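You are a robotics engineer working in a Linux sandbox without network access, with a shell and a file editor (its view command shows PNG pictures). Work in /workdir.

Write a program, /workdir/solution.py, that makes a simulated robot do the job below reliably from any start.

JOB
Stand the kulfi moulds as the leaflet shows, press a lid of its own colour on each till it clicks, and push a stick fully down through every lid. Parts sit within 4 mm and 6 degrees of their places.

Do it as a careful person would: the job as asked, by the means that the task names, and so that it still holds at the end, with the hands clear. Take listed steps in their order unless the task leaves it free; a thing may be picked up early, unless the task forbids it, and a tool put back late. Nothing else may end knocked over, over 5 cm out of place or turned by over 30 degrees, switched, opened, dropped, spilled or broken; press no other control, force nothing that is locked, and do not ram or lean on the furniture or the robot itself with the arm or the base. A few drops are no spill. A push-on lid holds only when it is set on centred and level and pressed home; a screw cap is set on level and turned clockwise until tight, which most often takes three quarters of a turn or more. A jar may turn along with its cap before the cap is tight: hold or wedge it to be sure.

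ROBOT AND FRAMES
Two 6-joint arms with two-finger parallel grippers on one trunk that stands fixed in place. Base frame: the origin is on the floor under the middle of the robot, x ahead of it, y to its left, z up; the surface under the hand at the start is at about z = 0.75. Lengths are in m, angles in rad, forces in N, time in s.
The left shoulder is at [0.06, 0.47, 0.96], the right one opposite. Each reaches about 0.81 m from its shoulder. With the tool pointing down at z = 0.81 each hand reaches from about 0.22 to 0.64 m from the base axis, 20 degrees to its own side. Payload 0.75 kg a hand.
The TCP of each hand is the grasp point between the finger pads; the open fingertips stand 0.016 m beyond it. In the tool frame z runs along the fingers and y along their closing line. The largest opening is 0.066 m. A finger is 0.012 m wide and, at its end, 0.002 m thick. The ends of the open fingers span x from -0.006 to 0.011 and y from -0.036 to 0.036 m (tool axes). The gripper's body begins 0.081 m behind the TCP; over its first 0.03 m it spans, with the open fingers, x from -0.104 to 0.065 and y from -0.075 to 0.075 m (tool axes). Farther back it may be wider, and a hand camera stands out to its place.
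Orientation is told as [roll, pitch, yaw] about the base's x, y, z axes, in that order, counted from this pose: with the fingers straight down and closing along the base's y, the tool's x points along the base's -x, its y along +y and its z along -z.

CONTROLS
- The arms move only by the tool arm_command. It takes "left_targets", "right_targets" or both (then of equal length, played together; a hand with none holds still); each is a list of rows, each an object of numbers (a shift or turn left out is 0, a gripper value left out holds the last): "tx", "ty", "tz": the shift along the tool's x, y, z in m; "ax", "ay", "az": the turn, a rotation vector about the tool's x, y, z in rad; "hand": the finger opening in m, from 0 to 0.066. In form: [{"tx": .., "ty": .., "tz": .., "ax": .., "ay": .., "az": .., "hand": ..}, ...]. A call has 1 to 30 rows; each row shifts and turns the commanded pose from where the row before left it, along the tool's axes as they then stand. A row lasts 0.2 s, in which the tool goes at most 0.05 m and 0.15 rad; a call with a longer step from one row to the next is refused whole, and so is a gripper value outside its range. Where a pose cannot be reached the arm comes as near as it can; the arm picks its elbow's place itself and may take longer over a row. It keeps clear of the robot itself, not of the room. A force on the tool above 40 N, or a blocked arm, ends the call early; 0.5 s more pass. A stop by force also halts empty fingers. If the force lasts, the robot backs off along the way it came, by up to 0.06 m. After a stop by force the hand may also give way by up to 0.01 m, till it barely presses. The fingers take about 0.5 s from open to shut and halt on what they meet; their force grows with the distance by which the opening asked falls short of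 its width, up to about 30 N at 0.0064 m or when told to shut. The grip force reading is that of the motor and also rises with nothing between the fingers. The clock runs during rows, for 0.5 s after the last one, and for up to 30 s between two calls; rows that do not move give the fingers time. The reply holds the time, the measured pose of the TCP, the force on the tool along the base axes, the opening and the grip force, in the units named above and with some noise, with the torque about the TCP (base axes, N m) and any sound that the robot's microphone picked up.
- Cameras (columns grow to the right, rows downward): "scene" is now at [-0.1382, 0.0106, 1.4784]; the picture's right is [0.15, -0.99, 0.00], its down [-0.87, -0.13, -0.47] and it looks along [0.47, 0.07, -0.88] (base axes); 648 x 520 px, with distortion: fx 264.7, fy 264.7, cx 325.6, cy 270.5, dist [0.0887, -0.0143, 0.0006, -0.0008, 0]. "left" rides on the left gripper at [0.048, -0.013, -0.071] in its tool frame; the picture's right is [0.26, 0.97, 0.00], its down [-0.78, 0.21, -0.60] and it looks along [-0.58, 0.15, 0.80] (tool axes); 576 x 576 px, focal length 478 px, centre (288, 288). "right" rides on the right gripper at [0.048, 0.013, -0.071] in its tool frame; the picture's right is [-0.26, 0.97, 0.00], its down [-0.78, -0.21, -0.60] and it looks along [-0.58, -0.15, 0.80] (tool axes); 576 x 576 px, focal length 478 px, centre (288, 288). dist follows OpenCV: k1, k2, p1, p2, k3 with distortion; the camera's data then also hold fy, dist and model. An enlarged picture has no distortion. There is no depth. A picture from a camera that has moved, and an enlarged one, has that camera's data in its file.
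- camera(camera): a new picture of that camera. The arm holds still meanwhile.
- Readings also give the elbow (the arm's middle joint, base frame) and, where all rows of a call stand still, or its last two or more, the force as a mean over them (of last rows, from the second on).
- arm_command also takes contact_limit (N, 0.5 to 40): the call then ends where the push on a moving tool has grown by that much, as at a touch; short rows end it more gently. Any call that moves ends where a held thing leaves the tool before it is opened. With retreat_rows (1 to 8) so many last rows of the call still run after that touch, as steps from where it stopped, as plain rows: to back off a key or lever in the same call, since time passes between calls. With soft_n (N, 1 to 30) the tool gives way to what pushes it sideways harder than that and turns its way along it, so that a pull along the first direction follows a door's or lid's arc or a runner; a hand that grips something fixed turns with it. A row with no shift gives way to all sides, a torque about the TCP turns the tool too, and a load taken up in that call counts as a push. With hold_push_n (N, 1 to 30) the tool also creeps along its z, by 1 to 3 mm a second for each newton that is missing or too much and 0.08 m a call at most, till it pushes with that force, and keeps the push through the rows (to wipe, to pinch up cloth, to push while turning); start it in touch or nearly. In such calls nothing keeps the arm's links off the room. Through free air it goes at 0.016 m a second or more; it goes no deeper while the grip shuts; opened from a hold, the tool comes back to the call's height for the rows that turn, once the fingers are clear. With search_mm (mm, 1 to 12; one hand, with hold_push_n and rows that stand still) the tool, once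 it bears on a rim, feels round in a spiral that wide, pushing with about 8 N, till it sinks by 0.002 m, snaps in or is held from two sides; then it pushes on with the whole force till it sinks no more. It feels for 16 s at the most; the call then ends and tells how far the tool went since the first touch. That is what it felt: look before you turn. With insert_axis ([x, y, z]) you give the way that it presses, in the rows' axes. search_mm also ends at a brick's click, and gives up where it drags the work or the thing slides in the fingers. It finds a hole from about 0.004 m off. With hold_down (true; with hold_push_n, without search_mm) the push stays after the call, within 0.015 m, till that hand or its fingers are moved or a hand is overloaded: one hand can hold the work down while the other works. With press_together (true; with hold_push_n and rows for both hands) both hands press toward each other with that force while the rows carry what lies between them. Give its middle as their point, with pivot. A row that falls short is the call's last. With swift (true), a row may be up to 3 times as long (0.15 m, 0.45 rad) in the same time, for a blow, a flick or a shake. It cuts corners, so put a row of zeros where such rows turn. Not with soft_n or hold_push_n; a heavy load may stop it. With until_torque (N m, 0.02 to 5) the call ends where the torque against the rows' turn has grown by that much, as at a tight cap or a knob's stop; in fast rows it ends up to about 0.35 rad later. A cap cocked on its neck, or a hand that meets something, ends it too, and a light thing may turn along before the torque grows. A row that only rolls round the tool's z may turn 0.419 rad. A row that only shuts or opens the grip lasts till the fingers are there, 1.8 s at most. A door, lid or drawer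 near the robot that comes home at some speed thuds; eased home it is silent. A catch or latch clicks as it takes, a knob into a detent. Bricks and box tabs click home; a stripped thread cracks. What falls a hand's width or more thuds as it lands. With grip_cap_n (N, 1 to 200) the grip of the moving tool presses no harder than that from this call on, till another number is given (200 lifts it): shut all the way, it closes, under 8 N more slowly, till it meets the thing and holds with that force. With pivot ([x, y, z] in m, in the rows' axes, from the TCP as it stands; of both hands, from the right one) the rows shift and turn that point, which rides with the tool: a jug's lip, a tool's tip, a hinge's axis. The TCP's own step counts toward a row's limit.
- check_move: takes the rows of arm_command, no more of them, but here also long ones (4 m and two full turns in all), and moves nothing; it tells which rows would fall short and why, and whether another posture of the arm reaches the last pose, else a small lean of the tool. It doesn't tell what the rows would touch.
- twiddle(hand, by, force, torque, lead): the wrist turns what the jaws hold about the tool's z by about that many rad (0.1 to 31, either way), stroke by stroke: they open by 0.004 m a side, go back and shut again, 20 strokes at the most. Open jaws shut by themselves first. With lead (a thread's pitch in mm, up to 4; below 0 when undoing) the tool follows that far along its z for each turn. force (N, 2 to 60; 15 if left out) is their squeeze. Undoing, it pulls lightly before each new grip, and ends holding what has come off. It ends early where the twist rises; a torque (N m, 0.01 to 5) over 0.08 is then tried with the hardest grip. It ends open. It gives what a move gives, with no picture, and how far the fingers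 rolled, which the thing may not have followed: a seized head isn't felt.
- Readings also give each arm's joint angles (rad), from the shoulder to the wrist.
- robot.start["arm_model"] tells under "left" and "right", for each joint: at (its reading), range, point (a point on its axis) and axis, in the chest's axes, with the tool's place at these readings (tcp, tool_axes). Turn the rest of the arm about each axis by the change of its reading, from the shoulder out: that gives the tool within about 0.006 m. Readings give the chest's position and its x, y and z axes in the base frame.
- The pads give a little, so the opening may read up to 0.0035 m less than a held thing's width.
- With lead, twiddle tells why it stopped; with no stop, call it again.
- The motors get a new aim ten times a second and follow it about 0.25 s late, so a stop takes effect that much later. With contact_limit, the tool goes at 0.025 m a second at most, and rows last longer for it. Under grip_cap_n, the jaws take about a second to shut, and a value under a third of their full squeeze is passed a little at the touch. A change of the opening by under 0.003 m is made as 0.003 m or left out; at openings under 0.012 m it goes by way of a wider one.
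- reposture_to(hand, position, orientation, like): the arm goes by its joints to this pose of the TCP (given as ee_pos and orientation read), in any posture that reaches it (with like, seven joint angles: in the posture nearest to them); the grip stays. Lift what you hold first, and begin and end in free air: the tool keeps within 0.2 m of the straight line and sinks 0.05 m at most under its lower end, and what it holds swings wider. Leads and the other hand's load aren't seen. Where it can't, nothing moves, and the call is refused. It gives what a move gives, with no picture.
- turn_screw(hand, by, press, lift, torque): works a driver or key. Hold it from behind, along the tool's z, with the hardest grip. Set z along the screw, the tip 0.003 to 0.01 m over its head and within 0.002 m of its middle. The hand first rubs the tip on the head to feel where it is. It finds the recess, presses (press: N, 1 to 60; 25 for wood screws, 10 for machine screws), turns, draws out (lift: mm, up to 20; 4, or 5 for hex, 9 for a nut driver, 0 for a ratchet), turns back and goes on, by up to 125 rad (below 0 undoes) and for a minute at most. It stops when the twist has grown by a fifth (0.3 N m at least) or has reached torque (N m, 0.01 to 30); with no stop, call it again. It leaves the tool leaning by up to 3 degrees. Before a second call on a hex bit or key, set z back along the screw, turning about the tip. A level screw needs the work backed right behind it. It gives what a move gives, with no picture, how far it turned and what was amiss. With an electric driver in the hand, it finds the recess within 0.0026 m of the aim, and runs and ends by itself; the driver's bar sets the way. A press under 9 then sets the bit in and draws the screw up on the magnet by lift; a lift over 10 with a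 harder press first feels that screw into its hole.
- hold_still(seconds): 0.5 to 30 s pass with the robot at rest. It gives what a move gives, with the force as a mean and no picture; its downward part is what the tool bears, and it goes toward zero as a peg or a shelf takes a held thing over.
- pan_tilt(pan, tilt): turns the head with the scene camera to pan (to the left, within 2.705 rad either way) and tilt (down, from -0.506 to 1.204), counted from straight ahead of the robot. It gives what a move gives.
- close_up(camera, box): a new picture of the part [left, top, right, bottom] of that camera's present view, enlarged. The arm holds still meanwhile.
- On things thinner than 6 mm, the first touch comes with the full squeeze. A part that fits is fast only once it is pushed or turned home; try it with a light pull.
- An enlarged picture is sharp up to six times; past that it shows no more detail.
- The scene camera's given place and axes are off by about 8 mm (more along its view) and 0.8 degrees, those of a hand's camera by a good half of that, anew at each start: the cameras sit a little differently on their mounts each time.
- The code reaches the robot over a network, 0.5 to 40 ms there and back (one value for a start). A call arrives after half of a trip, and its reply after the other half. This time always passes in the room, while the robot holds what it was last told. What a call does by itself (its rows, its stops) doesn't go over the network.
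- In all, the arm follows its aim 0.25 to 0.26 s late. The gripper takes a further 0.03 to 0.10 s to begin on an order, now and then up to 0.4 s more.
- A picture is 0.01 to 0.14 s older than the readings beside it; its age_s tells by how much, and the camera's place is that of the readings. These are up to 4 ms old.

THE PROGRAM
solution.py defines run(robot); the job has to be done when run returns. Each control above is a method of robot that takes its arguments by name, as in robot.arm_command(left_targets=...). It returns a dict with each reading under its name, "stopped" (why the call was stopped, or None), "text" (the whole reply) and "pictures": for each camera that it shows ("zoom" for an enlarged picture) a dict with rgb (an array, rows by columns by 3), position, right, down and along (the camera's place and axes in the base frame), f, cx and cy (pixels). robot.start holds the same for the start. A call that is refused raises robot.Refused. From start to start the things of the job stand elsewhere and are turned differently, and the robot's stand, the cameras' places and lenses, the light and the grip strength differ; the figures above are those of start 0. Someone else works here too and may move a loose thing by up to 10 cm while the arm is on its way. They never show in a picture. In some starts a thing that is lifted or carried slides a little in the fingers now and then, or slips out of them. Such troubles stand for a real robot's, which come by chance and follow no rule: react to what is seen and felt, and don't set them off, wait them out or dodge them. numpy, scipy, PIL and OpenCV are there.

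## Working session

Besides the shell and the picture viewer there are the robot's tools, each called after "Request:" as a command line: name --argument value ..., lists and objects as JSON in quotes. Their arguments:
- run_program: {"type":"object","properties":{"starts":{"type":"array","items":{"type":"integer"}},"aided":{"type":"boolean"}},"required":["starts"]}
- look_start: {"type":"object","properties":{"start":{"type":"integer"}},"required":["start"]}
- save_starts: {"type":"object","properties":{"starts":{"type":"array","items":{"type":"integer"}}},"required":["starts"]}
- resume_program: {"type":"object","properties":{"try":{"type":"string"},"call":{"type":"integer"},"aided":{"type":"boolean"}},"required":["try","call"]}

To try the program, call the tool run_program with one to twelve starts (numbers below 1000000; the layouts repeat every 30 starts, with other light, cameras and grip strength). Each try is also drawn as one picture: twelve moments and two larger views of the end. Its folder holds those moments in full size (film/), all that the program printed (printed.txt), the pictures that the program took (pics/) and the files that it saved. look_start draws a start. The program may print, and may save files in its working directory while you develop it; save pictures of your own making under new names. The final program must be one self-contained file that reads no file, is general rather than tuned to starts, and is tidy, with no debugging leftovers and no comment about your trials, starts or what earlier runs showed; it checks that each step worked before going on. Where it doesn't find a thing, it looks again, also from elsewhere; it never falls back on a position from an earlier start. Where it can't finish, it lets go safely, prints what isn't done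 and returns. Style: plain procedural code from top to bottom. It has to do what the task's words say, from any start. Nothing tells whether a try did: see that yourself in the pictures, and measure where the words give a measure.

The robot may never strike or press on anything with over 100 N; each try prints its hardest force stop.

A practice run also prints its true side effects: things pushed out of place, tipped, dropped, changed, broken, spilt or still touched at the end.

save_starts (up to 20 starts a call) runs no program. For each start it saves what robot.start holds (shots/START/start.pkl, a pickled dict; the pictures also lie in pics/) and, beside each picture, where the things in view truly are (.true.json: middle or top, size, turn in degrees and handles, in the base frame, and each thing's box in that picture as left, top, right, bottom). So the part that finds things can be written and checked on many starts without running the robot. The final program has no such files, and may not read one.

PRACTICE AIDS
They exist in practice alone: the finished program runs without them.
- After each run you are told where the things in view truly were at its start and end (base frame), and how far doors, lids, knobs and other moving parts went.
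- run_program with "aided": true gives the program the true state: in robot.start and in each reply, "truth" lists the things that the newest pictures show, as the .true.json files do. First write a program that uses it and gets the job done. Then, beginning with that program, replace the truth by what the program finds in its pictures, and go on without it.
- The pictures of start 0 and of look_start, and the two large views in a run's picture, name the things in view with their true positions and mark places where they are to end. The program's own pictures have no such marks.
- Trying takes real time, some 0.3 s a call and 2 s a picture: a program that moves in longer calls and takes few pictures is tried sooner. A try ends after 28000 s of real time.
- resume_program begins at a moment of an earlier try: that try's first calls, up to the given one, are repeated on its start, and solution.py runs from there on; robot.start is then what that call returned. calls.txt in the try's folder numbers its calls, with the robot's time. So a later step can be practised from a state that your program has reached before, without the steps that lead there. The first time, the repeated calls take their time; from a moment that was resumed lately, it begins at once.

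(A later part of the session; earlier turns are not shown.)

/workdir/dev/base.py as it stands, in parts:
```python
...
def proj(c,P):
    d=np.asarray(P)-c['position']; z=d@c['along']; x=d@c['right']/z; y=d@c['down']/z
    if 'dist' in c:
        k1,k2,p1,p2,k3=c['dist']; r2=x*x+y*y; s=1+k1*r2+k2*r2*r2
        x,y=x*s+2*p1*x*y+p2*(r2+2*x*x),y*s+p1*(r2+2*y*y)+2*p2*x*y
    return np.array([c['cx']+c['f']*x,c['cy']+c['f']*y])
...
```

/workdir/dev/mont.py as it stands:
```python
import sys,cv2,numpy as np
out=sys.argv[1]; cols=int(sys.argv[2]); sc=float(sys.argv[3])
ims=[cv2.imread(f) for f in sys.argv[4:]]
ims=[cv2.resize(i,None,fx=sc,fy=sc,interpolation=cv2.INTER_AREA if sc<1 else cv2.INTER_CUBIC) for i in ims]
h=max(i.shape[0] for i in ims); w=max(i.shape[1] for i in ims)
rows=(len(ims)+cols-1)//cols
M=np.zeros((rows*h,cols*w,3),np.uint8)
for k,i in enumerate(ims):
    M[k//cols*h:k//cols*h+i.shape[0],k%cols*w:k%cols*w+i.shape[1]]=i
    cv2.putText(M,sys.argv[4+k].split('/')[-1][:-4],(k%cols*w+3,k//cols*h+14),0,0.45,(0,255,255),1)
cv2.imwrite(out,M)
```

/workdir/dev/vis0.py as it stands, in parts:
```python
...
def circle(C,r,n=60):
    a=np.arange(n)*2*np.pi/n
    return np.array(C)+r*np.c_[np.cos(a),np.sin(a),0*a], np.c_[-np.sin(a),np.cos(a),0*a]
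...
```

View /workdir/pics/m1.png

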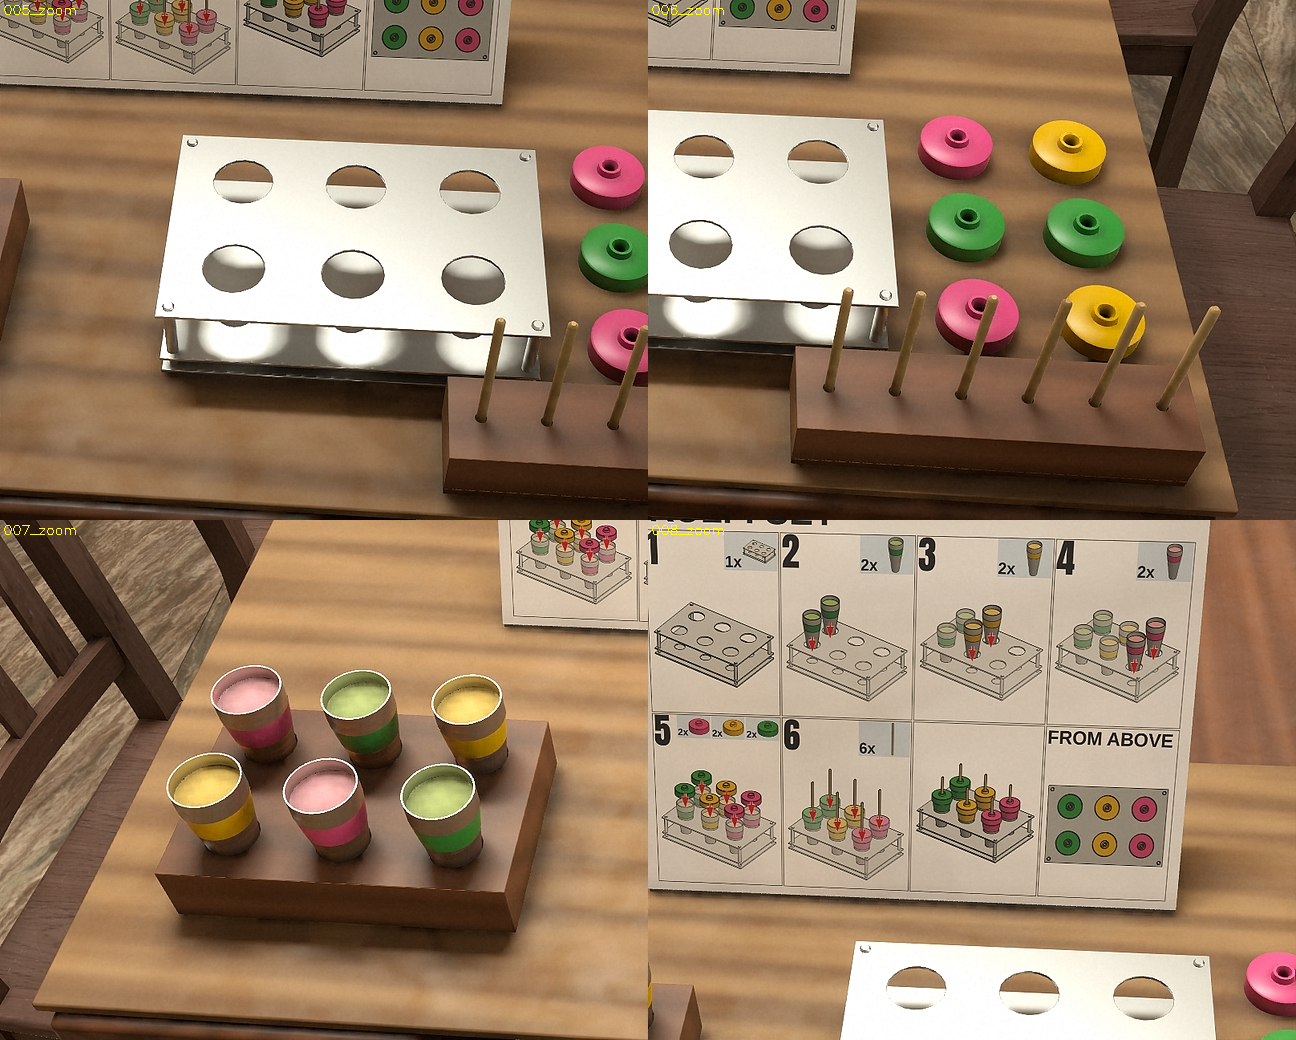

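View /workdir/pics/m2.png

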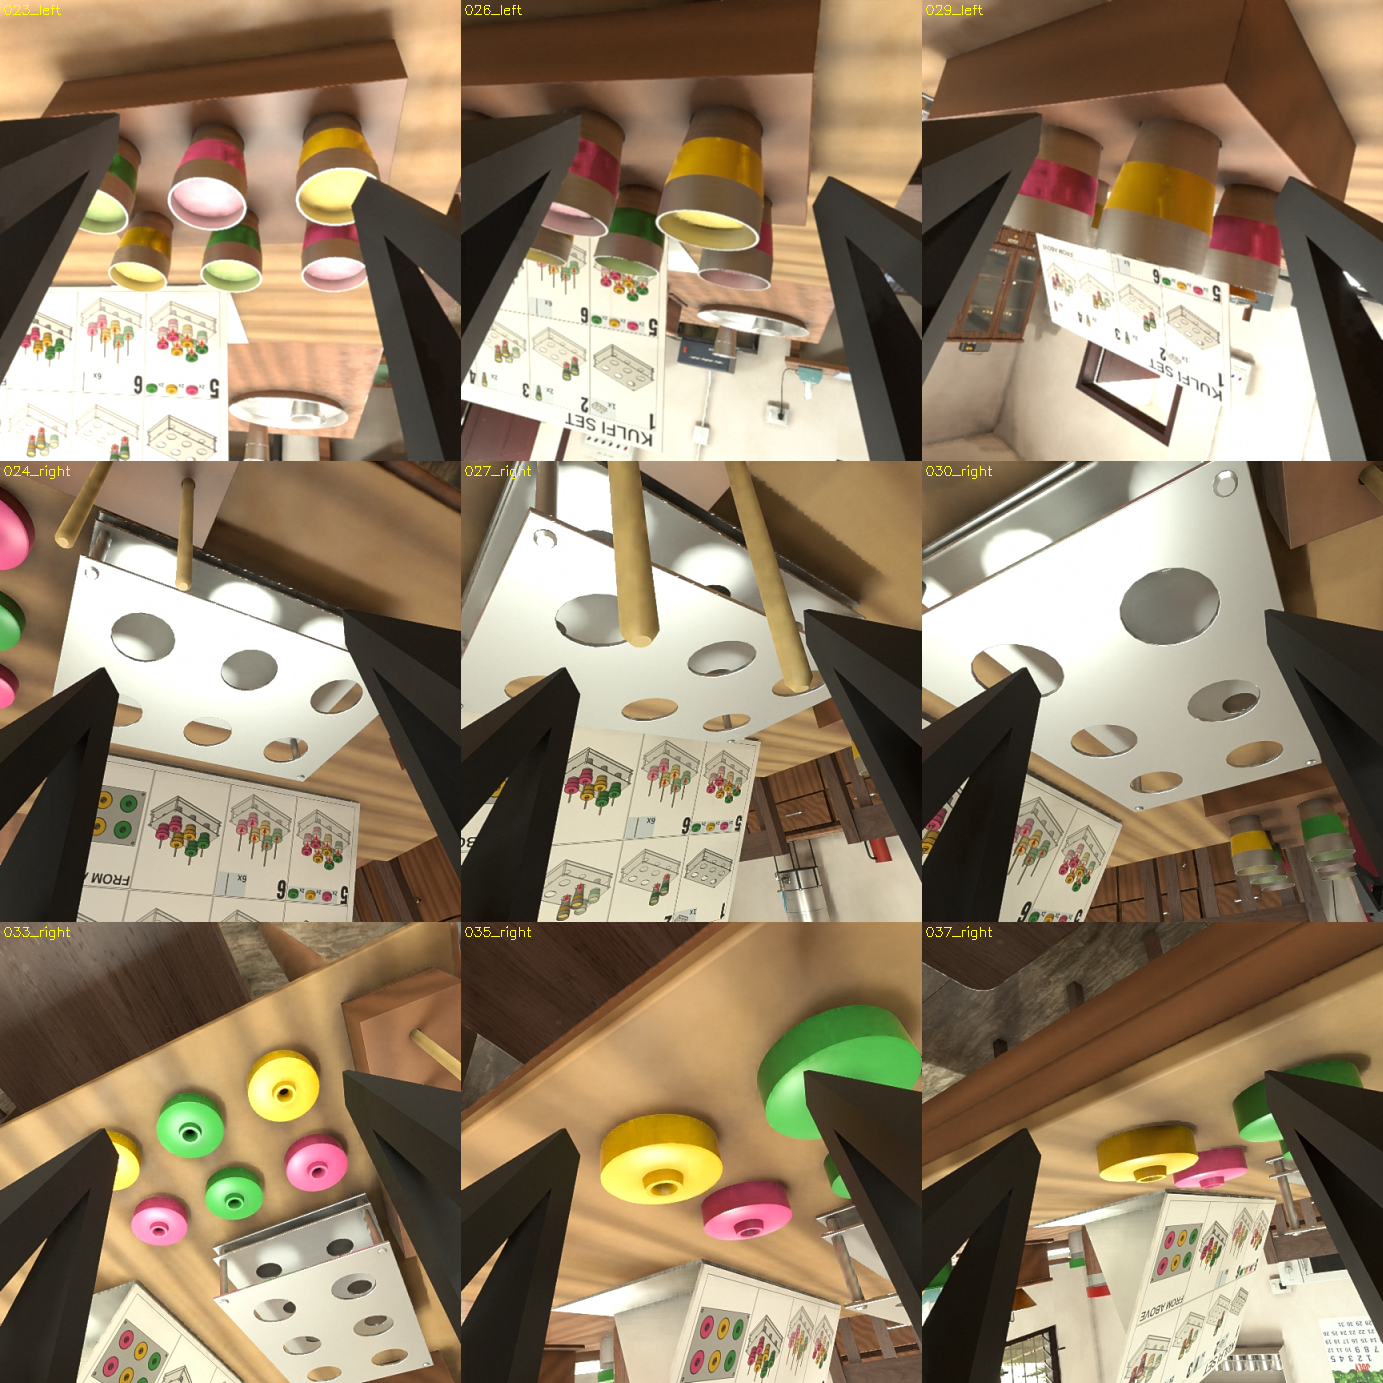

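```bash
cd /workdir; python3 - <<'E'
import cv2,pickle,json,numpy as np
a=cv2.imread('runs/011_start3/pics/029_left.png')[110:400,190:420]; a=cv2.resize(a[::-1,::-1],None,fx=2.4,fy=2.4,interpolation=cv2.INTER_CUBIC)
b=cv2.imread('runs/011_start3/pics/038_zoom.png')[::-1,::-1]
M=np.zeros((700,a.shape[1]+b.shape[1],3),np.uint8); M[:a.shape[0],:a.shape[1]]=a; M[:b.shape[0],a.shape[1]:]=b
cv2.imwrite('pics/m1.png',M)
d=pickle.load(open('shots/0/start.pkl','rb'))
for j in d['arm_model']['left']['joints'] if 'joints' in d['arm_model']['left'] else []: print(j)
print(d['arm_model']['left'].keys())
print([t for t in json.load(open('shots/0/pics/000_scene.true.json'))['things']][::5])
E
```

```text
dict_keys(['at', 'range', 'point', 'axis', 'slides', 'tcp', 'tool_axes'])
[{'name': 'green kulfi mould', 'centre': [0.475, 0.35, 0.809], 'size': [0.046, 0.046, 0.1], 'yaw': -90.0, 'tilt': 0, 'foot_top_z': [0.759, 0.859], 'box': [248, 176, 264, 198]}, {'name': 'bamboo stick', 'centre': [0.33, -0.165, 0.832], 'size': [0.006, 0.006, 0.135], 'yaw': -90.0, 'tilt': 0, 'foot_top_z': [0.765, 0.9], 'box': [409, 226, 421, 247]}, {'name': 'pink kulfi mould', 'centre': [0.395, 0.35, 0.809], 'size': [0.046, 0.046, 0.1], 'yaw': -90.0, 'tilt': 0, 'foot_top_z': [0.759, 0.859], 'box': [241, 195, 258, 216]}, {'name': 'yellow kulfi lid', 'centre': [0.417, -0.272, 0.769], 'size': [0.053, 0.053, 0.02], 'yaw': -90.0, 'tilt': 0, 'foot_top_z': [0.759, 0.779], 'box': [433, 226, 451, 242]}]
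```

View /workdir/pics/m1.png

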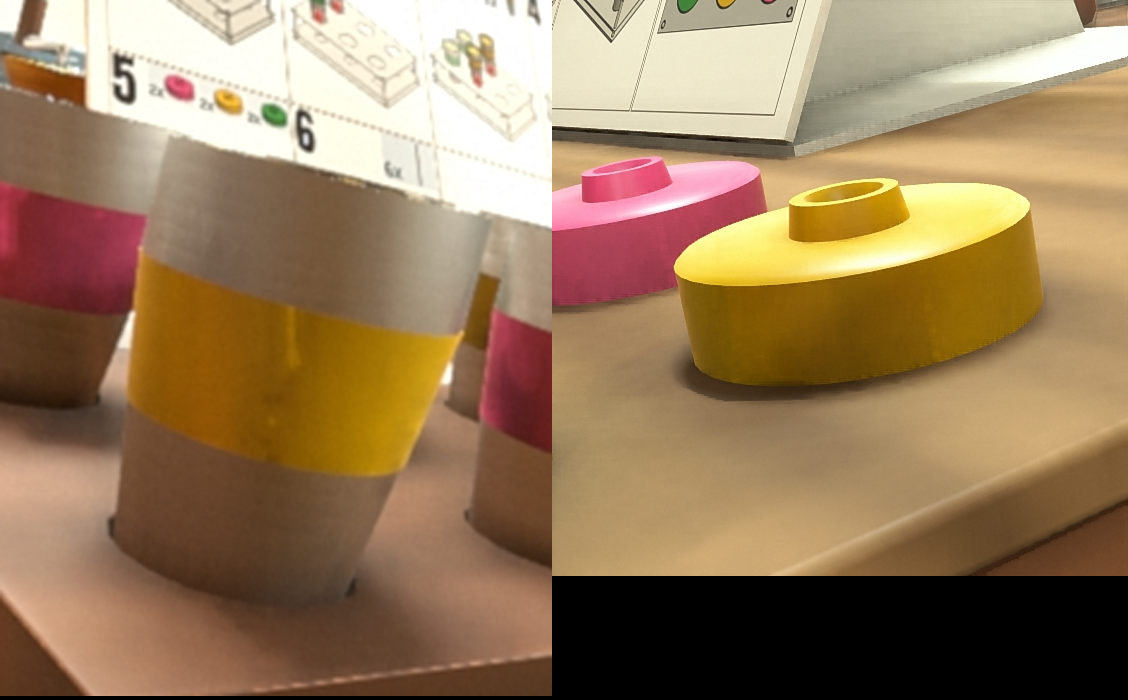

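```bash
cd /workdir; python3 - <<'E'
import cv2,pickle,json,numpy as np
d=pickle.load(open('shots/0/start.pkl','rb'))
print(d['arm_model']['left']['range'], d['arm_model']['left']['at'])
E
python3 dev/mont.py pics/m2.png 3 0.8 runs/011_start3/pics/0{03_left,10_left,16_left}.png runs/011_start13/pics/0{04_right,11_right,17_right}.png
```

```text
[[-3.05433, 3.05433], [-1.81514, 1.22173], [0.0, 0.0], [0.03491, 3.10669], [-3.05433, 3.05433], [-1.8326, 2.19911], [-3.05433, 3.05433]] [0.35657, -0.06353, 0.0, 1.70955, 0.00122, 1.51669, 0.35517]
```

View /workdir/pics/m2.png

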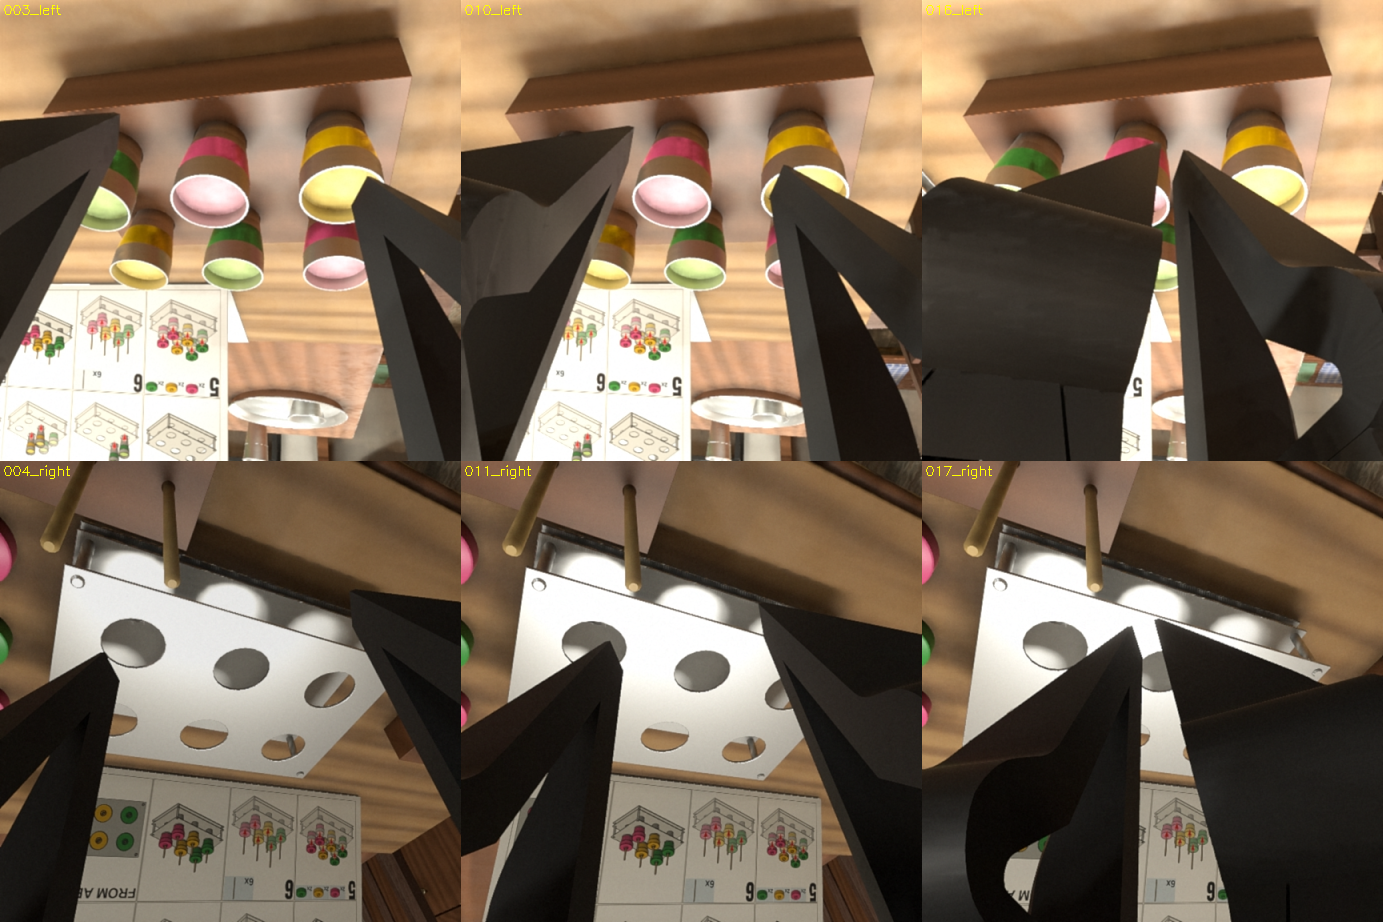

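```bash
cd /workdir; mkdir -p src; cat > src/a_head.py <<'E'
import cv2
import numpy as np
from scipy.spatial.transform import Rotation

MM = 0.001
DEG = np.pi / 180
UP = np.array([0.0, 0.0, 1.0])


# ---------------------------------------------------------------- frames

def frame(position=(0, 0, 0), axes=np.eye(3)):
    T = np.eye(4)
    T[:3, :3], T[:3, 3] = axes, position
    return T


def turn(vector):
    return cv2.Rodrigues(np.array(vector, float))[0]


def apply(T, points):
    return np.asarray(points) @ T[:3, :3].T + T[:3, 3]


def twist(x, pivot):
    """The rigid motion with shift x[:3] and rotation vector x[3:] about pivot."""
    R = turn(x[3:])
    return frame(pivot + x[:3] - R @ pivot, R)


def twist_of(T, pivot):
    return np.r_[apply(T, pivot) - pivot, Rotation.from_matrix(T[:3, :3]).as_rotvec()]


def spread(*sigmas):
    return np.diag(np.square(sigmas))

E
cat > src/c_vis.py <<'E'

# ---------------------------------------------------------------- edges in pictures

def make_view(picture):
    u, _, vt = np.linalg.svd(np.array([picture["right"], picture["down"], picture["along"]], float).T)
    return {"pose": frame(picture["position"], u @ vt), "f": picture["f"],
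            "centre": np.array([picture["cx"], picture["cy"]]) - 0.5,
            "image": cv2.GaussianBlur(picture["rgb"].astype(np.float32), (0, 0), 0.9)}


def project(view, points):
    d = (points - view["pose"][:3, 3]) @ view["pose"][:3, :3]
    return d[..., :2] / np.maximum(d[..., 2:], 1e-3) * view["f"] + view["centre"]


def in_picture(view, pixels, margin=3):
    rows, columns = view["image"].shape[:2]
    return ((pixels >= margin) & (pixels < [columns - 1 - margin, rows - 1 - margin])).all(-1)


def sample(image, pixels):
    return cv2.remap(image, pixels.astype(np.float32), None, cv2.INTER_LINEAR, borderMode=cv2.BORDER_REPLICATE)


def normals(view, edges):
    pixels = project(view, edges[:, :3])
    along = project(view, edges[:, :3] + 1e-5 * edges[:, 3:6]) - pixels
    along /= np.linalg.norm(along, axis=1, keepdims=True) + 1e-12
    return pixels, along[:, ::-1] * [1, -1]


def edge_maps(view):
    """How clearly each pixel lies on an edge, for eight directions."""
    if "maps" not in view:
        gx, gy = (cv2.Sobel(view["image"], cv2.CV_32F, k, 1 - k) / 8 for k in (1, 0))
        xx, xy, yy = (gx * gx).sum(2), (gx * gy).sum(2), (gy * gy).sum(2)
        view["maps"] = []
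        for angle in np.arange(8) * np.pi / 8:
            across = (xx + yy) / 2 + (xx - yy) / 2 * float(np.cos(2 * angle)) + xy * float(np.sin(2 * angle))
            clear = np.sqrt(np.maximum(across, 0)) - 1.8 * np.sqrt(np.maximum(xx + yy - across, 0))
            view["maps"].append(np.clip((clear - 1) / 6, 0, 1))
    return view["maps"]


def match_scores(view, edges, points, slack):
    """Mean edge evidence for many trial placements (points) of the same edges, within slack pixels."""
    slack = int(np.clip(round(slack), 1, 12))
    if slack not in view:
        size = np.ones((slack | 1, slack | 1), np.uint8)
        wide = [cv2.GaussianBlur(cv2.dilate(m, size), (0, 0), slack / 2) for m in edge_maps(view)]
        view[slack] = np.array([m - 0.7 * cv2.blur(m, (6 * slack + 9,) * 2) for m in wide])
    across = normals(view, edges)[1]
    direction = np.round(np.arctan2(across[:, 1], across[:, 0]) * 8 / np.pi).astype(int) % 8
    pixels = project(view, points)
    seen = in_picture(view, pixels, 0)
    index = np.where(seen[..., None], pixels + 0.5, 0).astype(int)
    return (view[slack][direction, index[..., 1], index[..., 0]] * seen).mean(-1)


def find_edges(view, edges, reach):
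    """For each model point the offset, along its normal, of the best edge within reach pixels."""
    pixels, across = normals(view, edges)
    offsets = np.arange(-reach - 0.5, reach + 0.6, 0.5)

    def profile(shift):
        line = pixels[:, None] + (offsets + shift)[..., None] * across[:, None]
        along = 1.5 * (across[:, ::-1] * [1, -1])[:, None]
        return sum(sample(view["image"], line + k * along) for k in (-1, 0, 1)) / 3

    response = np.linalg.norm(profile(0.75) - profile(-0.75), axis=2)
    if edges[:, 6].any():
        distance = np.linalg.norm(edges[:, :3] - view["pose"][:3, 3], axis=1, keepdims=True)
        flank = np.clip(view["f"] * MM / distance, 2, 7)
        bright = profile(0).min(2) - (profile(flank).min(2) + profile(-flank).min(2)) / 2
        response = np.where(edges[:, 6:7] > 0, bright, response)
    inner = response[:, 1:-1]
    peak = (inner >= response[:, :-2]) & (inner > response[:, 2:]) & (inner > 6)
    merit = peak * np.sqrt(np.clip(inner, 0, 60)) * np.exp(-0.5 * (offsets[1:-1] / reach) ** 2)
    best, rows = merit.argmax(1) + 1, np.arange(len(edges))
    low, top, high = (response[rows, best + k] for k in (-1, 0, 1))
    offset = offsets[best] + 0.25 * np.clip((high - low) / np.maximum(2 * top - low - high, 1e-6), -1, 1)
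    return offset, peak.any(1) * np.clip(top / 20, 0, 1), across


def shifted(edges, T):
    return np.c_[apply(T, edges[:, :3]), edges[:, 3:6] @ T[:3, :3].T, edges[:, 6:]]


def search(view, edges, pivot, prior):
    """A rough twist of the edges onto the picture's, by narrowing a cloud of guesses."""
    edges = edges[::max(1, len(edges) // 130)]
    lever = edges[:, :3] - pivot
    pixel = np.median(np.linalg.norm(edges[:, :3] - view["pose"][:3, 3], axis=1)) / view["f"]
    random = np.random.default_rng(0)
    root, whiten = np.linalg.cholesky(prior), np.linalg.inv(prior)
    guesses, size = np.zeros((1, 6)), 1.0
    while True:
        steps = random.standard_normal((2500, 6)) @ root.T * size
        blur = np.sqrt(np.mean((steps[:50, None, :3] + np.cross(steps[:50, None, 3:], lever)) ** 2)) / pixel
        guesses = np.r_[guesses, guesses[random.integers(len(guesses), size=len(steps))] + steps]
        points = edges[:, :3] + guesses[:, None, :3] + np.cross(guesses[:, None, 3:], lever)
        score = match_scores(view, edges, points, blur / 2.5) - 0.002 * ((guesses @ whiten) * guesses).sum(1)
        guesses = guesses[np.argsort(-score)[:30]]
        if blur < 4:
            return guesses[0]
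        size *= 0.45


def fit(view, outline, pivot, prior, rough=True):
    """Lay a model on a picture. outline(motion) gives the model's visible edges after that motion.

    Returns the motion, the covariance of its twist about pivot, and the share of edge points that were found.
    """
    edges = outline(np.eye(4))
    if len(edges) < 12:
        return np.eye(4), prior, 0.0
    x = search(view, edges, pivot, prior) if rough else np.zeros(6)
    whiten = np.linalg.inv(prior)
    for reach in (7, 5, 3, 2, 2):
        edges = outline(twist(x, pivot))
        if len(edges) < 12:
            return np.eye(4), prior, 0.0
        offset, strength, across = find_edges(view, edges, reach)
        d = (edges[:, :3] - view["pose"][:3, 3]) @ view["pose"][:3, :3]
        slope = np.c_[across, -(across * d[:, :2]).sum(1) / d[:, 2]] * view["f"] / d[:, 2:] @ view["pose"][:3, :3].T
        J = np.c_[slope, np.cross(edges[:, :3] - pivot - x[:3], slope)]
        step = np.zeros(6)
        for scale in (reach, reach / 2, reach / 3, reach / 4):
            weight = strength / (1 + ((offset - J @ step) / scale) ** 2) ** 2 / EDGE_NOISE ** 2
            covariance = np.linalg.inv(J.T @ (J * weight[:, None]) + whiten)
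            step = covariance @ (J.T @ (weight * offset) - whiten @ x)
        x = x + step
    found = (strength > 0) & (np.abs(offset - J @ step) < 1.0)
    return twist(x, pivot), covariance, found.mean()

E
cat > src/b_parts.py <<'E'

# ---------------------------------------------------------------- the parts

BOARD = 0.759
EDGE_NOISE = 1.5
# Round parts: walls as (z0, r0, z1, r1), rings on a wall and rings on a top face as (z, r).
ROUND = {
    "mould": {"height": 0.100, "radius": 0.023,
              "walls": [(0.002, 0.012, 0.083, 0.023), (0.083, 0.023, 0.099, 0.023)],
              "wall rings": [(0.083, 0.023), (0.063, 0.0203)], "top rings": [(0.100, 0.0225)]},
    "lid": {"height": 0.014, "radius": 0.0265,
            "walls": [(0.001, 0.0265, 0.013, 0.0265)],
            "wall rings": [(0.0, 0.0265)], "top rings": [(0.014, 0.0265), (0.020, 0.008), (0.020, 0.0055)]},
    "stick": {"height": 0.135, "radius": 0.003,
              "walls": [(0.003, 0.003, 0.132, 0.003)], "wall rings": [], "top rings": [(0.135, 0.002)]},
}
RACK = {"top": 0.060, "half": (0.0825, 0.125), "hole": 0.0205, "pitch": 0.078}
HOLES = np.array([[x * RACK["pitch"], y * RACK["pitch"], 0] for y in (1, 0, -1) for x in (0.5, -0.5)])


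def arc(centre, radius, middle=0.0, half=np.pi, bright=0):
    """Edge points on a level circle; a row holds the point, the tangent and whether it is a bright line."""
    count = max(2, int(half * np.sqrt(radius) * 100))
    a = middle + half * ((np.arange(count) + 0.5) * 2 / count - 1)
    zero = np.zeros(count)
    return np.c_[centre + radius * np.c_[np.cos(a), np.sin(a), zero], -np.sin(a), np.cos(a), zero, zero + bright]


def line(start, end, step=0.003):
    start, way = np.array(start), np.subtract(end, start)
    count = max(2, int(np.linalg.norm(way) / step))
    share = (np.arange(count)[:, None] + 0.5) / count
    return np.c_[start + share * way, np.tile(way / np.linalg.norm(way), (count, 1)), np.zeros(count)]


def shape_edges(kind, eye):
    """The edges of a part in its own frame (origin under its middle), as they show from eye."""
    if kind == "rack":
        corners = np.c_[np.array([[1, 1], [-1, 1], [-1, -1], [1, -1]]) * RACK["half"], np.full(4, RACK["top"])]
        return np.concatenate([arc(hole + UP * RACK["top"], RACK["hole"]) for hole in HOLES]
                              + [line(corners[k - 1], corners[k], 0.007) for k in range(4)])
    shape, edges = ROUND[kind], []
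    bearing, distance = np.arctan2(eye[1], eye[0]), np.hypot(eye[0], eye[1])
    for z0, r0, z1, r1 in shape["walls"]:
        half = np.arccos(np.clip((r0 + (r1 - r0) * (eye[2] - z0) / (z1 - z0)) / distance, -1, 1))
        for a in (bearing - half, bearing + half):
            edges.append(line([r0 * np.cos(a), r0 * np.sin(a), z0], [r1 * np.cos(a), r1 * np.sin(a), z1]))
    half = np.arccos(min(1, shape["radius"] / distance))
    edges += [arc(UP * z, r, bearing, 0.85 * half) for z, r in shape["wall rings"]]
    for z, r in shape["top rings"]:
        if eye[2] - z > 0.1 * distance:
            edges.append(arc(UP * z, r, bright=kind == "mould"))
        elif r > 0.02:
            edges.append(arc(UP * z, shape["radius"], bearing, half))
    return np.concatenate(edges)


def hidden(points, eye, part):
    """Which points the part hides from eye."""
    into = np.linalg.inv(part["pose"])
    points, eye = apply(into, points), apply(into, eye)
    ray = eye - points
    rise = np.where(np.abs(ray[:, 2]) < 1e-6, 1e-6, ray[:, 2])
    if part["kind"] == "rack":
        share = (RACK["top"] - points[:, 2]) / rise
        crossing = points[:, :2] + share[:, None] * ray[:, :2]
        return (share > -0.005) & (share < 1) & (np.abs(crossing) < RACK["half"]).all(1)
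    shape = ROUND[part["kind"]]
    ends = np.sort(np.clip((np.array([[-MM, shape["height"] + MM]]) - points[:, 2:]) / rise[:, None], 0, 1), axis=1)
    share = np.clip(-(points[:, :2] * ray[:, :2]).sum(1) / (ray[:, :2] ** 2).sum(1), ends[:, 0], ends[:, 1])
    nearest = points + share[:, None] * ray
    radius = np.interp(nearest[:, 2], shape["walls"][0][0::2], shape["walls"][0][1::2])
    return (ends[:, 1] > ends[:, 0]) & (np.hypot(nearest[:, 0], nearest[:, 1]) < radius + 1.5 * MM)


def outline_of(view, parts, others=()):
    """The outline function, for fit, of parts that move as one among other parts."""
    def outline(motion):
        eye = apply(np.linalg.inv(motion), view["pose"][:3, 3])
        owned = [shifted(shape_edges(part["kind"], apply(np.linalg.inv(part["pose"]), eye)), part["pose"])
                 for part in parts]
        owner = np.concatenate([np.full(len(edges), k) for k, edges in enumerate(owned)])
        edges = np.concatenate(owned)
        keep = edges[:, 2] > np.array([part.get("sunk to", 0) for part in parts])[owner]
        for k, part in enumerate(parts):
            keep &= (owner == k) | ~hidden(edges[:, :3], eye, part)
        edges = shifted(edges[keep], motion)
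        keep = in_picture(view, project(view, edges[:, :3]))
        for part in others:
            keep &= ~hidden(edges[:, :3], view["pose"][:3, 3], part)
        edges = edges[keep]
        if "mask" in view:
            column, row = project(view, edges[:, :3]).astype(int).T
            edges = edges[view["mask"][row, column] == 0]
        return edges
    return outline

E
cat > dev/lib.py <<'E'
import glob,pickle,json,sys,time
exec(''.join(open(f).read() for f in sorted(glob.glob('/workdir/src/[a-y]_*.py'))))
np.set_printoptions(precision=4,suppress=True,linewidth=200)
OFF={0:(0,0),1:(0,-.2),2:(.05,-.2),3:(.05,-.1),4:(.1,-.05),5:(.1,-.2),6:(.05,0),7:(.05,0),8:(.15,-.1),9:(.15,-.15),10:(.15,-.05),22:(.15,-.05),28:(.15,-.05),29:(.15,-.05),11:(.05,-.15),25:(.05,-.15),12:(.05,-.1),23:(.05,-.1),24:(.05,-.1),13:(0,-.05),21:(0,-.05),14:(.1,0),19:(.1,0),15:(0,-.15),26:(0,-.15),16:(0,-.2),17:(.1,-.1),18:(.1,-.1),20:(0,-.1),27:(.1,-.05)}
def true_world(s):
    o=np.r_[OFF[s%30],0]; W=[]
    for x,cs in ((.395,'green pink yellow'),(.475,'yellow green pink')):
        for y,c in zip((.275,.35,.425),cs.split()): W.append({'kind':'mould','colour':c,'pose':frame(o+[x,y,.759]),'sunk to':.803})
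    for y,cs in ((-.19,'pink green pink'),(-.272,'yellow green yellow')):
        for x,c in zip((.417,.495,.573),cs.split()): W.append({'kind':'lid','colour':c,'pose':frame(o+[x,y,.759])})
    for k in range(6): W.append({'kind':'stick','pose':frame(o+[.33,-.085-.04*k,.765]),'sunk to':.803})
    W.append({'kind':'rack','pose':frame(o+[.465,-.003,.759])})
    return W
def loadpic(f):
    c=json.load(open(f+'.json')); c['rgb']=cv2.imread(f+'.png')[:,:,::-1].copy(); return c
def draw(v,*E,sc=1,flip=False):
    im=cv2.resize(np.clip(v['image'][:,:,::-1],0,255).astype(np.uint8),None,fx=sc,fy=sc,interpolation=cv2.INTER_CUBIC if sc>=1 else cv2.INTER_AREA)
    if 'mask' in v:
        cs,_=cv2.findContours(cv2.resize(v['mask'],None,fx=sc,fy=sc,interpolation=0),cv2.RETR_LIST,cv2.CHAIN_APPROX_SIMPLE); cv2.drawContours(im,cs,-1,(255,0,255),1)
    for e in E:
        if len(e)==0: continue
        o,s,a=find_edges(v,e,2)
        for u,oo,ss in zip(project(v,e[:,:3]),o,s):
            cv2.circle(im,tuple(np.round(((u+.5)*sc-.5)*16).astype(int).tolist()),18,(255,60,0) if ss>0 and abs(oo)<1 else (0,0,255),-1,cv2.LINE_AA,4)
    return im[::-1,::-1] if flip else im
def mont(ims,cols,out='/workdir/pics/m1.png'):
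    h=max(i.shape[0] for i in ims); w=max(i.shape[1] for i in ims); rows=(len(ims)+cols-1)//cols
    M=np.zeros((rows*h,cols*w,3),np.uint8)
    for k,i in enumerate(ims): M[k//cols*h:k//cols*h+i.shape[0],k%cols*w:k%cols*w+i.shape[1]]=i
    cv2.imwrite(out,M)
E
cat > dev/t1.py <<'E'
from lib import *
ims=[]
for s in (3,13,17):
  W=true_world(s)
  for n in '023_left 026_left 029_left 024_right 030_right 033_right 035_right'.split():
    v=make_view(loadpic(f'/workdir/runs/011_start{s}/pics/{n}'))
    v['mask']=cv2.dilate((v['image'].max(2)<55).astype(np.uint8),np.ones((9,9),np.uint8))
    eye=v['pose'][:3,3]; parts=[p for p in W if np.linalg.norm(p['pose'][:2,3]-eye[:2])<0.33]
    t=time.time(); ol=outline_of(v,parts); M,C,q=fit(v,ol,eye,spread(.009,.009,.009,.04,.04,.04))
    print(s,n,len(ol(M)),round(q,2),np.round(twist_of(M,eye)*1000,1),np.round(np.sqrt(np.diag(C))*1000,2),round(time.time()-t,2))
    if s==3: ims.append(draw(v,ol(M),flip=True))
mont([ims[k] for k in (1,2,4,6)],2)
E
cd dev; python3 t1.py
```

```text
3 023_left 656 0.73 [  2.8   7.3  -7.9  12.  -20.4 -71.7] [0.39 0.55 0.54 1.86 2.26 1.71] 0.37
3 026_left 413 0.7 [  4.9   7.5  -7.7  28.7 -27.2 -43.9] [0.44 0.5  0.5  1.9  2.11 2.29] 0.28
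3 029_left 294 0.62 [  3.8   1.3  -5.5  37.  -31.6 -52.3] [0.56 0.64 0.37 1.89 1.83 3.82] 0.27
3 024_right 527 0.8 [ 6.3  2.  -0.7 -3.9 -7.5  6.4] [0.28 0.23 0.41 1.16 1.42 0.77] 0.33
3 030_right 314 0.96 [  7.9   4.4   0.7   5.6 -11.3  18.5] [0.44 0.19 0.48 1.56 2.19 1.4 ] 0.33
3 033_right 729 0.89 [  2.9   3.6  -2.8   5.2 -12.7   4.6] [0.86 0.72 0.89 3.21 2.59 1.61] 0.25
3 035_right 377 0.72 [  8.    7.   -3.8  16.6 -18.6  -7.5] [0.5  0.27 0.32 1.67 2.71 2.48] 0.34Traceback (most recent call last):
  File "/workdir/dev/t1.py", line 6, in <module>
    v=make_view(loadpic(f'/workdir/runs/011_start{s}/pics/{n}'))
                ~~~~~~~^^^^^^^^^^^^^^^^^^^^^^^^^^^^^^^^^^^^^^^^
  File "/workdir/dev/lib.py", line 15, in loadpic
    c=json.load(open(f+'.json')); c['rgb']=cv2.imread(f+'.png')[:,:,::-1].copy(); return c
                ~~~~^^^^^^^^^^^
FileNotFoundError: [Errno 2] No such file or directory: '/workdir/runs/011_start13/pics/023_left.json'
```

View /workdir/pics/m1.png

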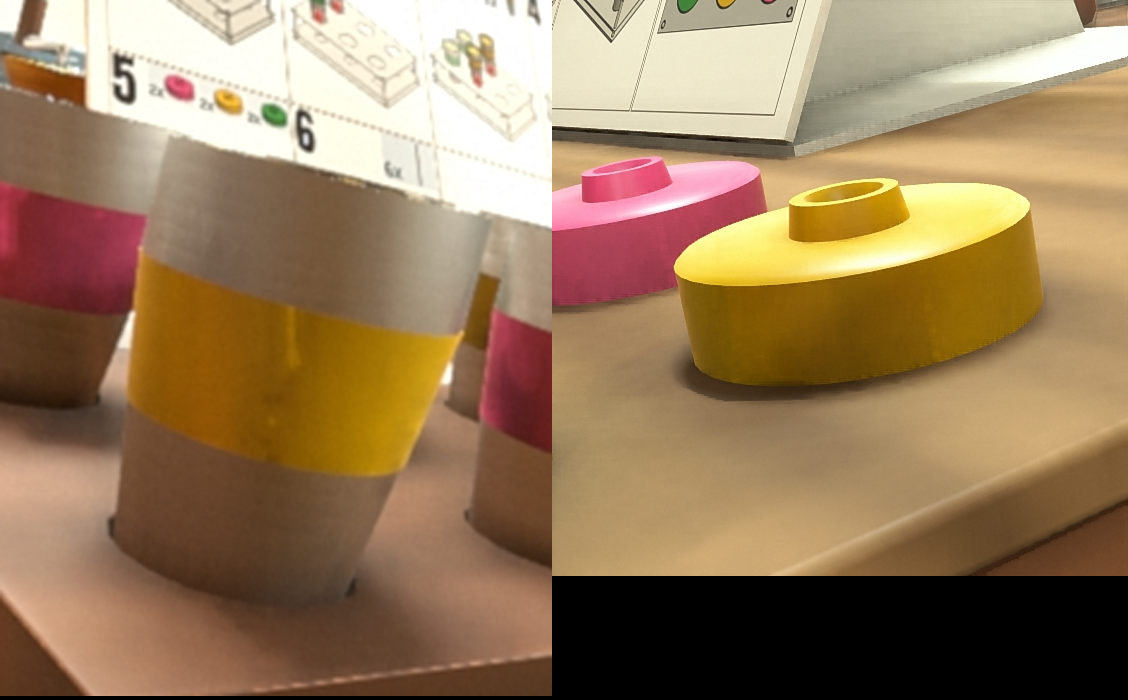

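```bash
cd /workdir/dev; cat > t1.py <<'E'
from lib import *
ims=[]; V=[]
for s in (3,13,17):
  W=true_world(s); st,log=pickle.load(open(f'/workdir/runs/011_start{s}/log.pkl','rb'))
  for k,(h,r,pic) in list(enumerate(log))[14:]:
    if pic['f']>500: continue
    v=make_view(pic)
    v['mask']=cv2.dilate((v['image'].max(2)<55).astype(np.uint8),np.ones((9,9),np.uint8))
    eye=v['pose'][:3,3]; parts=[p for p in W if np.linalg.norm(p['pose'][:2,3]-eye[:2])<0.33]
    if not parts: continue
    t=time.time(); ol=outline_of(v,parts); M,C,q=fit(v,ol,eye,spread(.009,.009,.009,.04,.04,.04))
    print(s,k,h[0],len(ol(M)),round(q,2),np.round(twist_of(M,eye)*1000).astype(int),end=' | ')
    if s==3 and k in (16,18,19,21): ims.append(draw(v,ol(M),flip=True))
    if q>0.55: v['pose']=np.linalg.inv(M)@v['pose']; V.append(({k:v[k] for k in ('pose','f','centre','image','mask')},parts))
  print()
mont(ims,2); pickle.dump(V,open('/tmp/V.pkl','wb'))
E
python3 t1.py
```

```text
3 14 l 413 0.7 [  5   7  -8  29 -27 -44] | 3 15 r 361 0.72 [  8   1   0   7 -12   4] | 3 16 l 294 0.62 [  4   1  -6  37 -32 -52] | 3 17 r 314 0.96 [  8   4   1   6 -11  19] | 3 18 r 729 0.89 [  3   4  -3   5 -13   5] | 3 19 r 377 0.72 [  8   7  -4  17 -19  -7] | 3 20 r 341 0.68 [  4   5   2  11 -14 -14] | 3 22 r 822 0.56 [  7  -1  -5  17 -14   6] | 3 23 r 615 0.57 [ 9 -7 -1 -3 -7  6] | 
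13 14 l 330 0.71 [-14   4  -3  70 -15 -57] | 13 15 r 333 0.79 [  1   4  -4 -44 -40  68] | 13 16 l 197 0.72 [-19   1  -6  61  25 -72] | 13 17 r 300 0.96 [  4   5  -2 -64 -35  69] | 13 18 r 635 0.89 [  2   5  -2 -77 -13  42] | 13 19 r 303 0.78 [  0   9  -5 -60  -5  59] | 13 20 r 244 0.8 [ -1  13  -5 -45   8  76] | 13 22 r 700 0.49 [  8  -3 -19 -62 -25  58] | 13 23 r 525 0.46 [  1   9  -5 -54 -29  56] | 
17 14 l 395 0.67 [  0   5   1  16 -21 -28] | 17 15 r 332 0.78 [ -2   1   0 -18 -19  38] | 17 16 l 229 0.64 [ -1   5   1  25 -31 -20] | 17 17 r 305 0.94 [  8  -1  -1  -9 -11  65] | 17 18 r 677 0.93 [  3   0  -2 -12  -1  40] | 17 19 r 291 0.78 [  3   1  -3 -13 -14  40] | 17 20 r 330 0.65 [  3   2  -4 -12 -19  38] | 17 22 r 748 0.48 [ 13   5  -9 -24 -12  36] | 17 23 r 603 0.52 [  3   7  -5 -32 -22  22] | 
```

View /workdir/pics/m1.png

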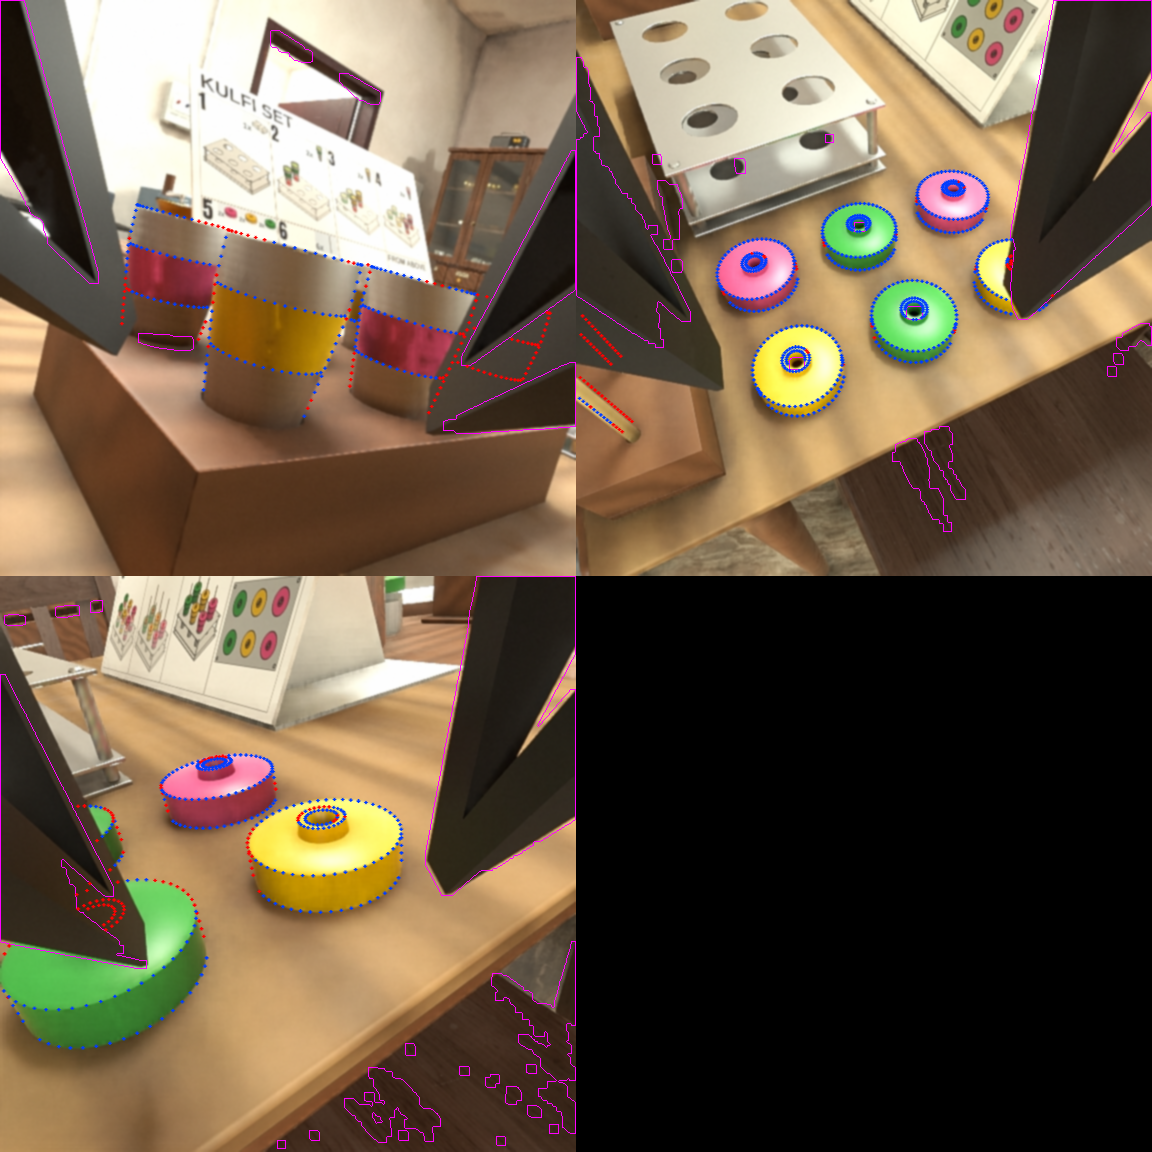

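```bash
cd /workdir/dev; cat > t2.py <<'E'
from lib import *
import lib
V=pickle.load(open('/tmp/V.pkl','rb'))
for s in (0,5,28):
  W=true_world(s)
  for f in sorted(glob.glob(f'/workdir/runs/008_start{s}/pics/*zoom.png'))[:3]:
    v=make_view(loadpic(f[:-4])); ol=outline_of(v,W); M,C,q=fit(v,ol,v['pose'][:3,3],spread(.01,.01,.01,.012,.012,.012))
    print(s,round(q,2),np.round(twist_of(M,v['pose'][:3,3])*1000).astype(int),end=' | '); v['pose']=np.linalg.inv(M)@v['pose']; V.append(({k:v[k] for k in ('pose','f','centre','image')},W))
print()
D=dict(mould=dict(zc=83,R=23,rb=12,z1=83,r1=23,z2=63,r2=20.3,rr=22.5),lid=dict(R=26.5,h=14,hb=20,rb=8,rf=5.5),rack=dict(hx=82.5,hy=125,r=20.5),stick=dict(r=3,rt=2))
def setd():
    m={k:x/1000 for k,x in D['mould'].items()}; l={k:x/1000 for k,x in D['lid'].items()}; r={k:x/1000 for k,x in D['rack'].items()}; s={k:x/1000 for k,x in D['stick'].items()}
    ROUND['mould'].update({'walls':[(0.0,m['rb'],m['zc'],m['R']),(m['zc'],m['R'],.099,m['R'])],'wall rings':[(m['z1'],m['r1']),(m['z2'],m['r2'])],'top rings':[(.1,m['rr'])]})
    ROUND['lid'].update({'walls':[(.001,l['R'],.013,l['R'])],'wall rings':[(0,l['R'])],'top rings':[(l['h'],l['R']),(l['hb'],l['rb']),(l['hb'],l['rf'])]})
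    RACK.update(half=(r['hx'],r['hy']),hole=r['r']); ROUND['stick'].update({'walls':[(.003,s['r'],.132,s['r'])],'top rings':[(.135,s['rt'])]})
for kind in D:
  S=[]
  for v,parts in V:
    ps=[p for p in parts if p['kind']==kind]
    if ps and len(outline_of(v,ps)(np.eye(4)))>100: S.append([v,ps,np.eye(4)])
  def score():
    setd(); t=0;n=0
    for v,ps,M in S:
      e=outline_of(v,ps)(M); o,s,_=find_edges(v,e,3); t+=(s*np.exp(-o*o/2/.6**2)).sum(); n+=len(e)
    return t/n
  for st in (.5,.3,.15,.1):
    for s in S: setd(); s[2]=fit(s[0],outline_of(s[0],s[1]),s[1][0]['pose'][:3,3],spread(.003,.003,.003,.01,.01,.01),rough=False)[0]
    b=score()
    for k in D[kind]:
      for sg in (1,-1):
        while True:
          D[kind][k]+=sg*st; c=score()
          if c>b: b=c
          else: D[kind][k]-=sg*st; break
  print(kind,len(S),round(b,3),{k:round(x,2) for k,x in D[kind].items()})
  if kind=='rack': print([np.round(twist_of(s[2],s[1][0]['pose'][:3,3])[:3]*1000,1) for s in S])
E
time python3 t2.py
```

```text
0 0.88 [ 16   0  -9 -23  -2   1] | 0 0.85 [ 15  -1 -12 -22  -3   1] | 0 0.96 [ 16  -4 -13 -15  -5   1] | 5 0.84 [ 8  1 -8  1  1 -1] | 5 0.81 [  9   1 -10   1   0  -1] | 5 0.92 [ 8  1 -8  4 -1 -2] | 28 0.84 [11  3 -9 -6 -1  3] | 28 0.82 [ 11   1 -12  -5  -2   3] | 28 0.96 [ 11   0 -11  -1  -2   3] | 
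mould 9 0.739 {'zc': 84.7, 'R': 23.0, 'rb': 10.9, 'z1': 83.25, 'r1': 22.5, 'z2': 63.4, 'r2': 20.0, 'rr': 22.35}
lid 17 0.746 {'R': 26.2, 'h': 14.0, 'hb': 20.0, 'rb': 8.15, 'rf': 5.5}
rack 12 0.836 {'hx': 81.9, 'hy': 124.9, 'r': 20.6}
[array([-1.4, -1.1,  0.8]), array([0., 0., 0.]), array([-0.5, -0.5,  0.4]), array([0.1, 0. , 0. ]), array([ 0.9,  0.6, -0.4]), array([ 0. , -0.2,  0.2]), array([-0.6,  0.2,  0.6]), array([-1.2,  0.3,  1.3]), array([-1.5,  0.4,  1.5]), array([-1.6,  0.5,  1.6]), array([-1. ,  0.2,  0.9]), array([-1. ,  0.2,  0.9])]
stick 8 0.576 {'r': 2.6, 'rt': 1.5}
real	0m16.960s
user	0m16.678s
sys	0m0.288s
```

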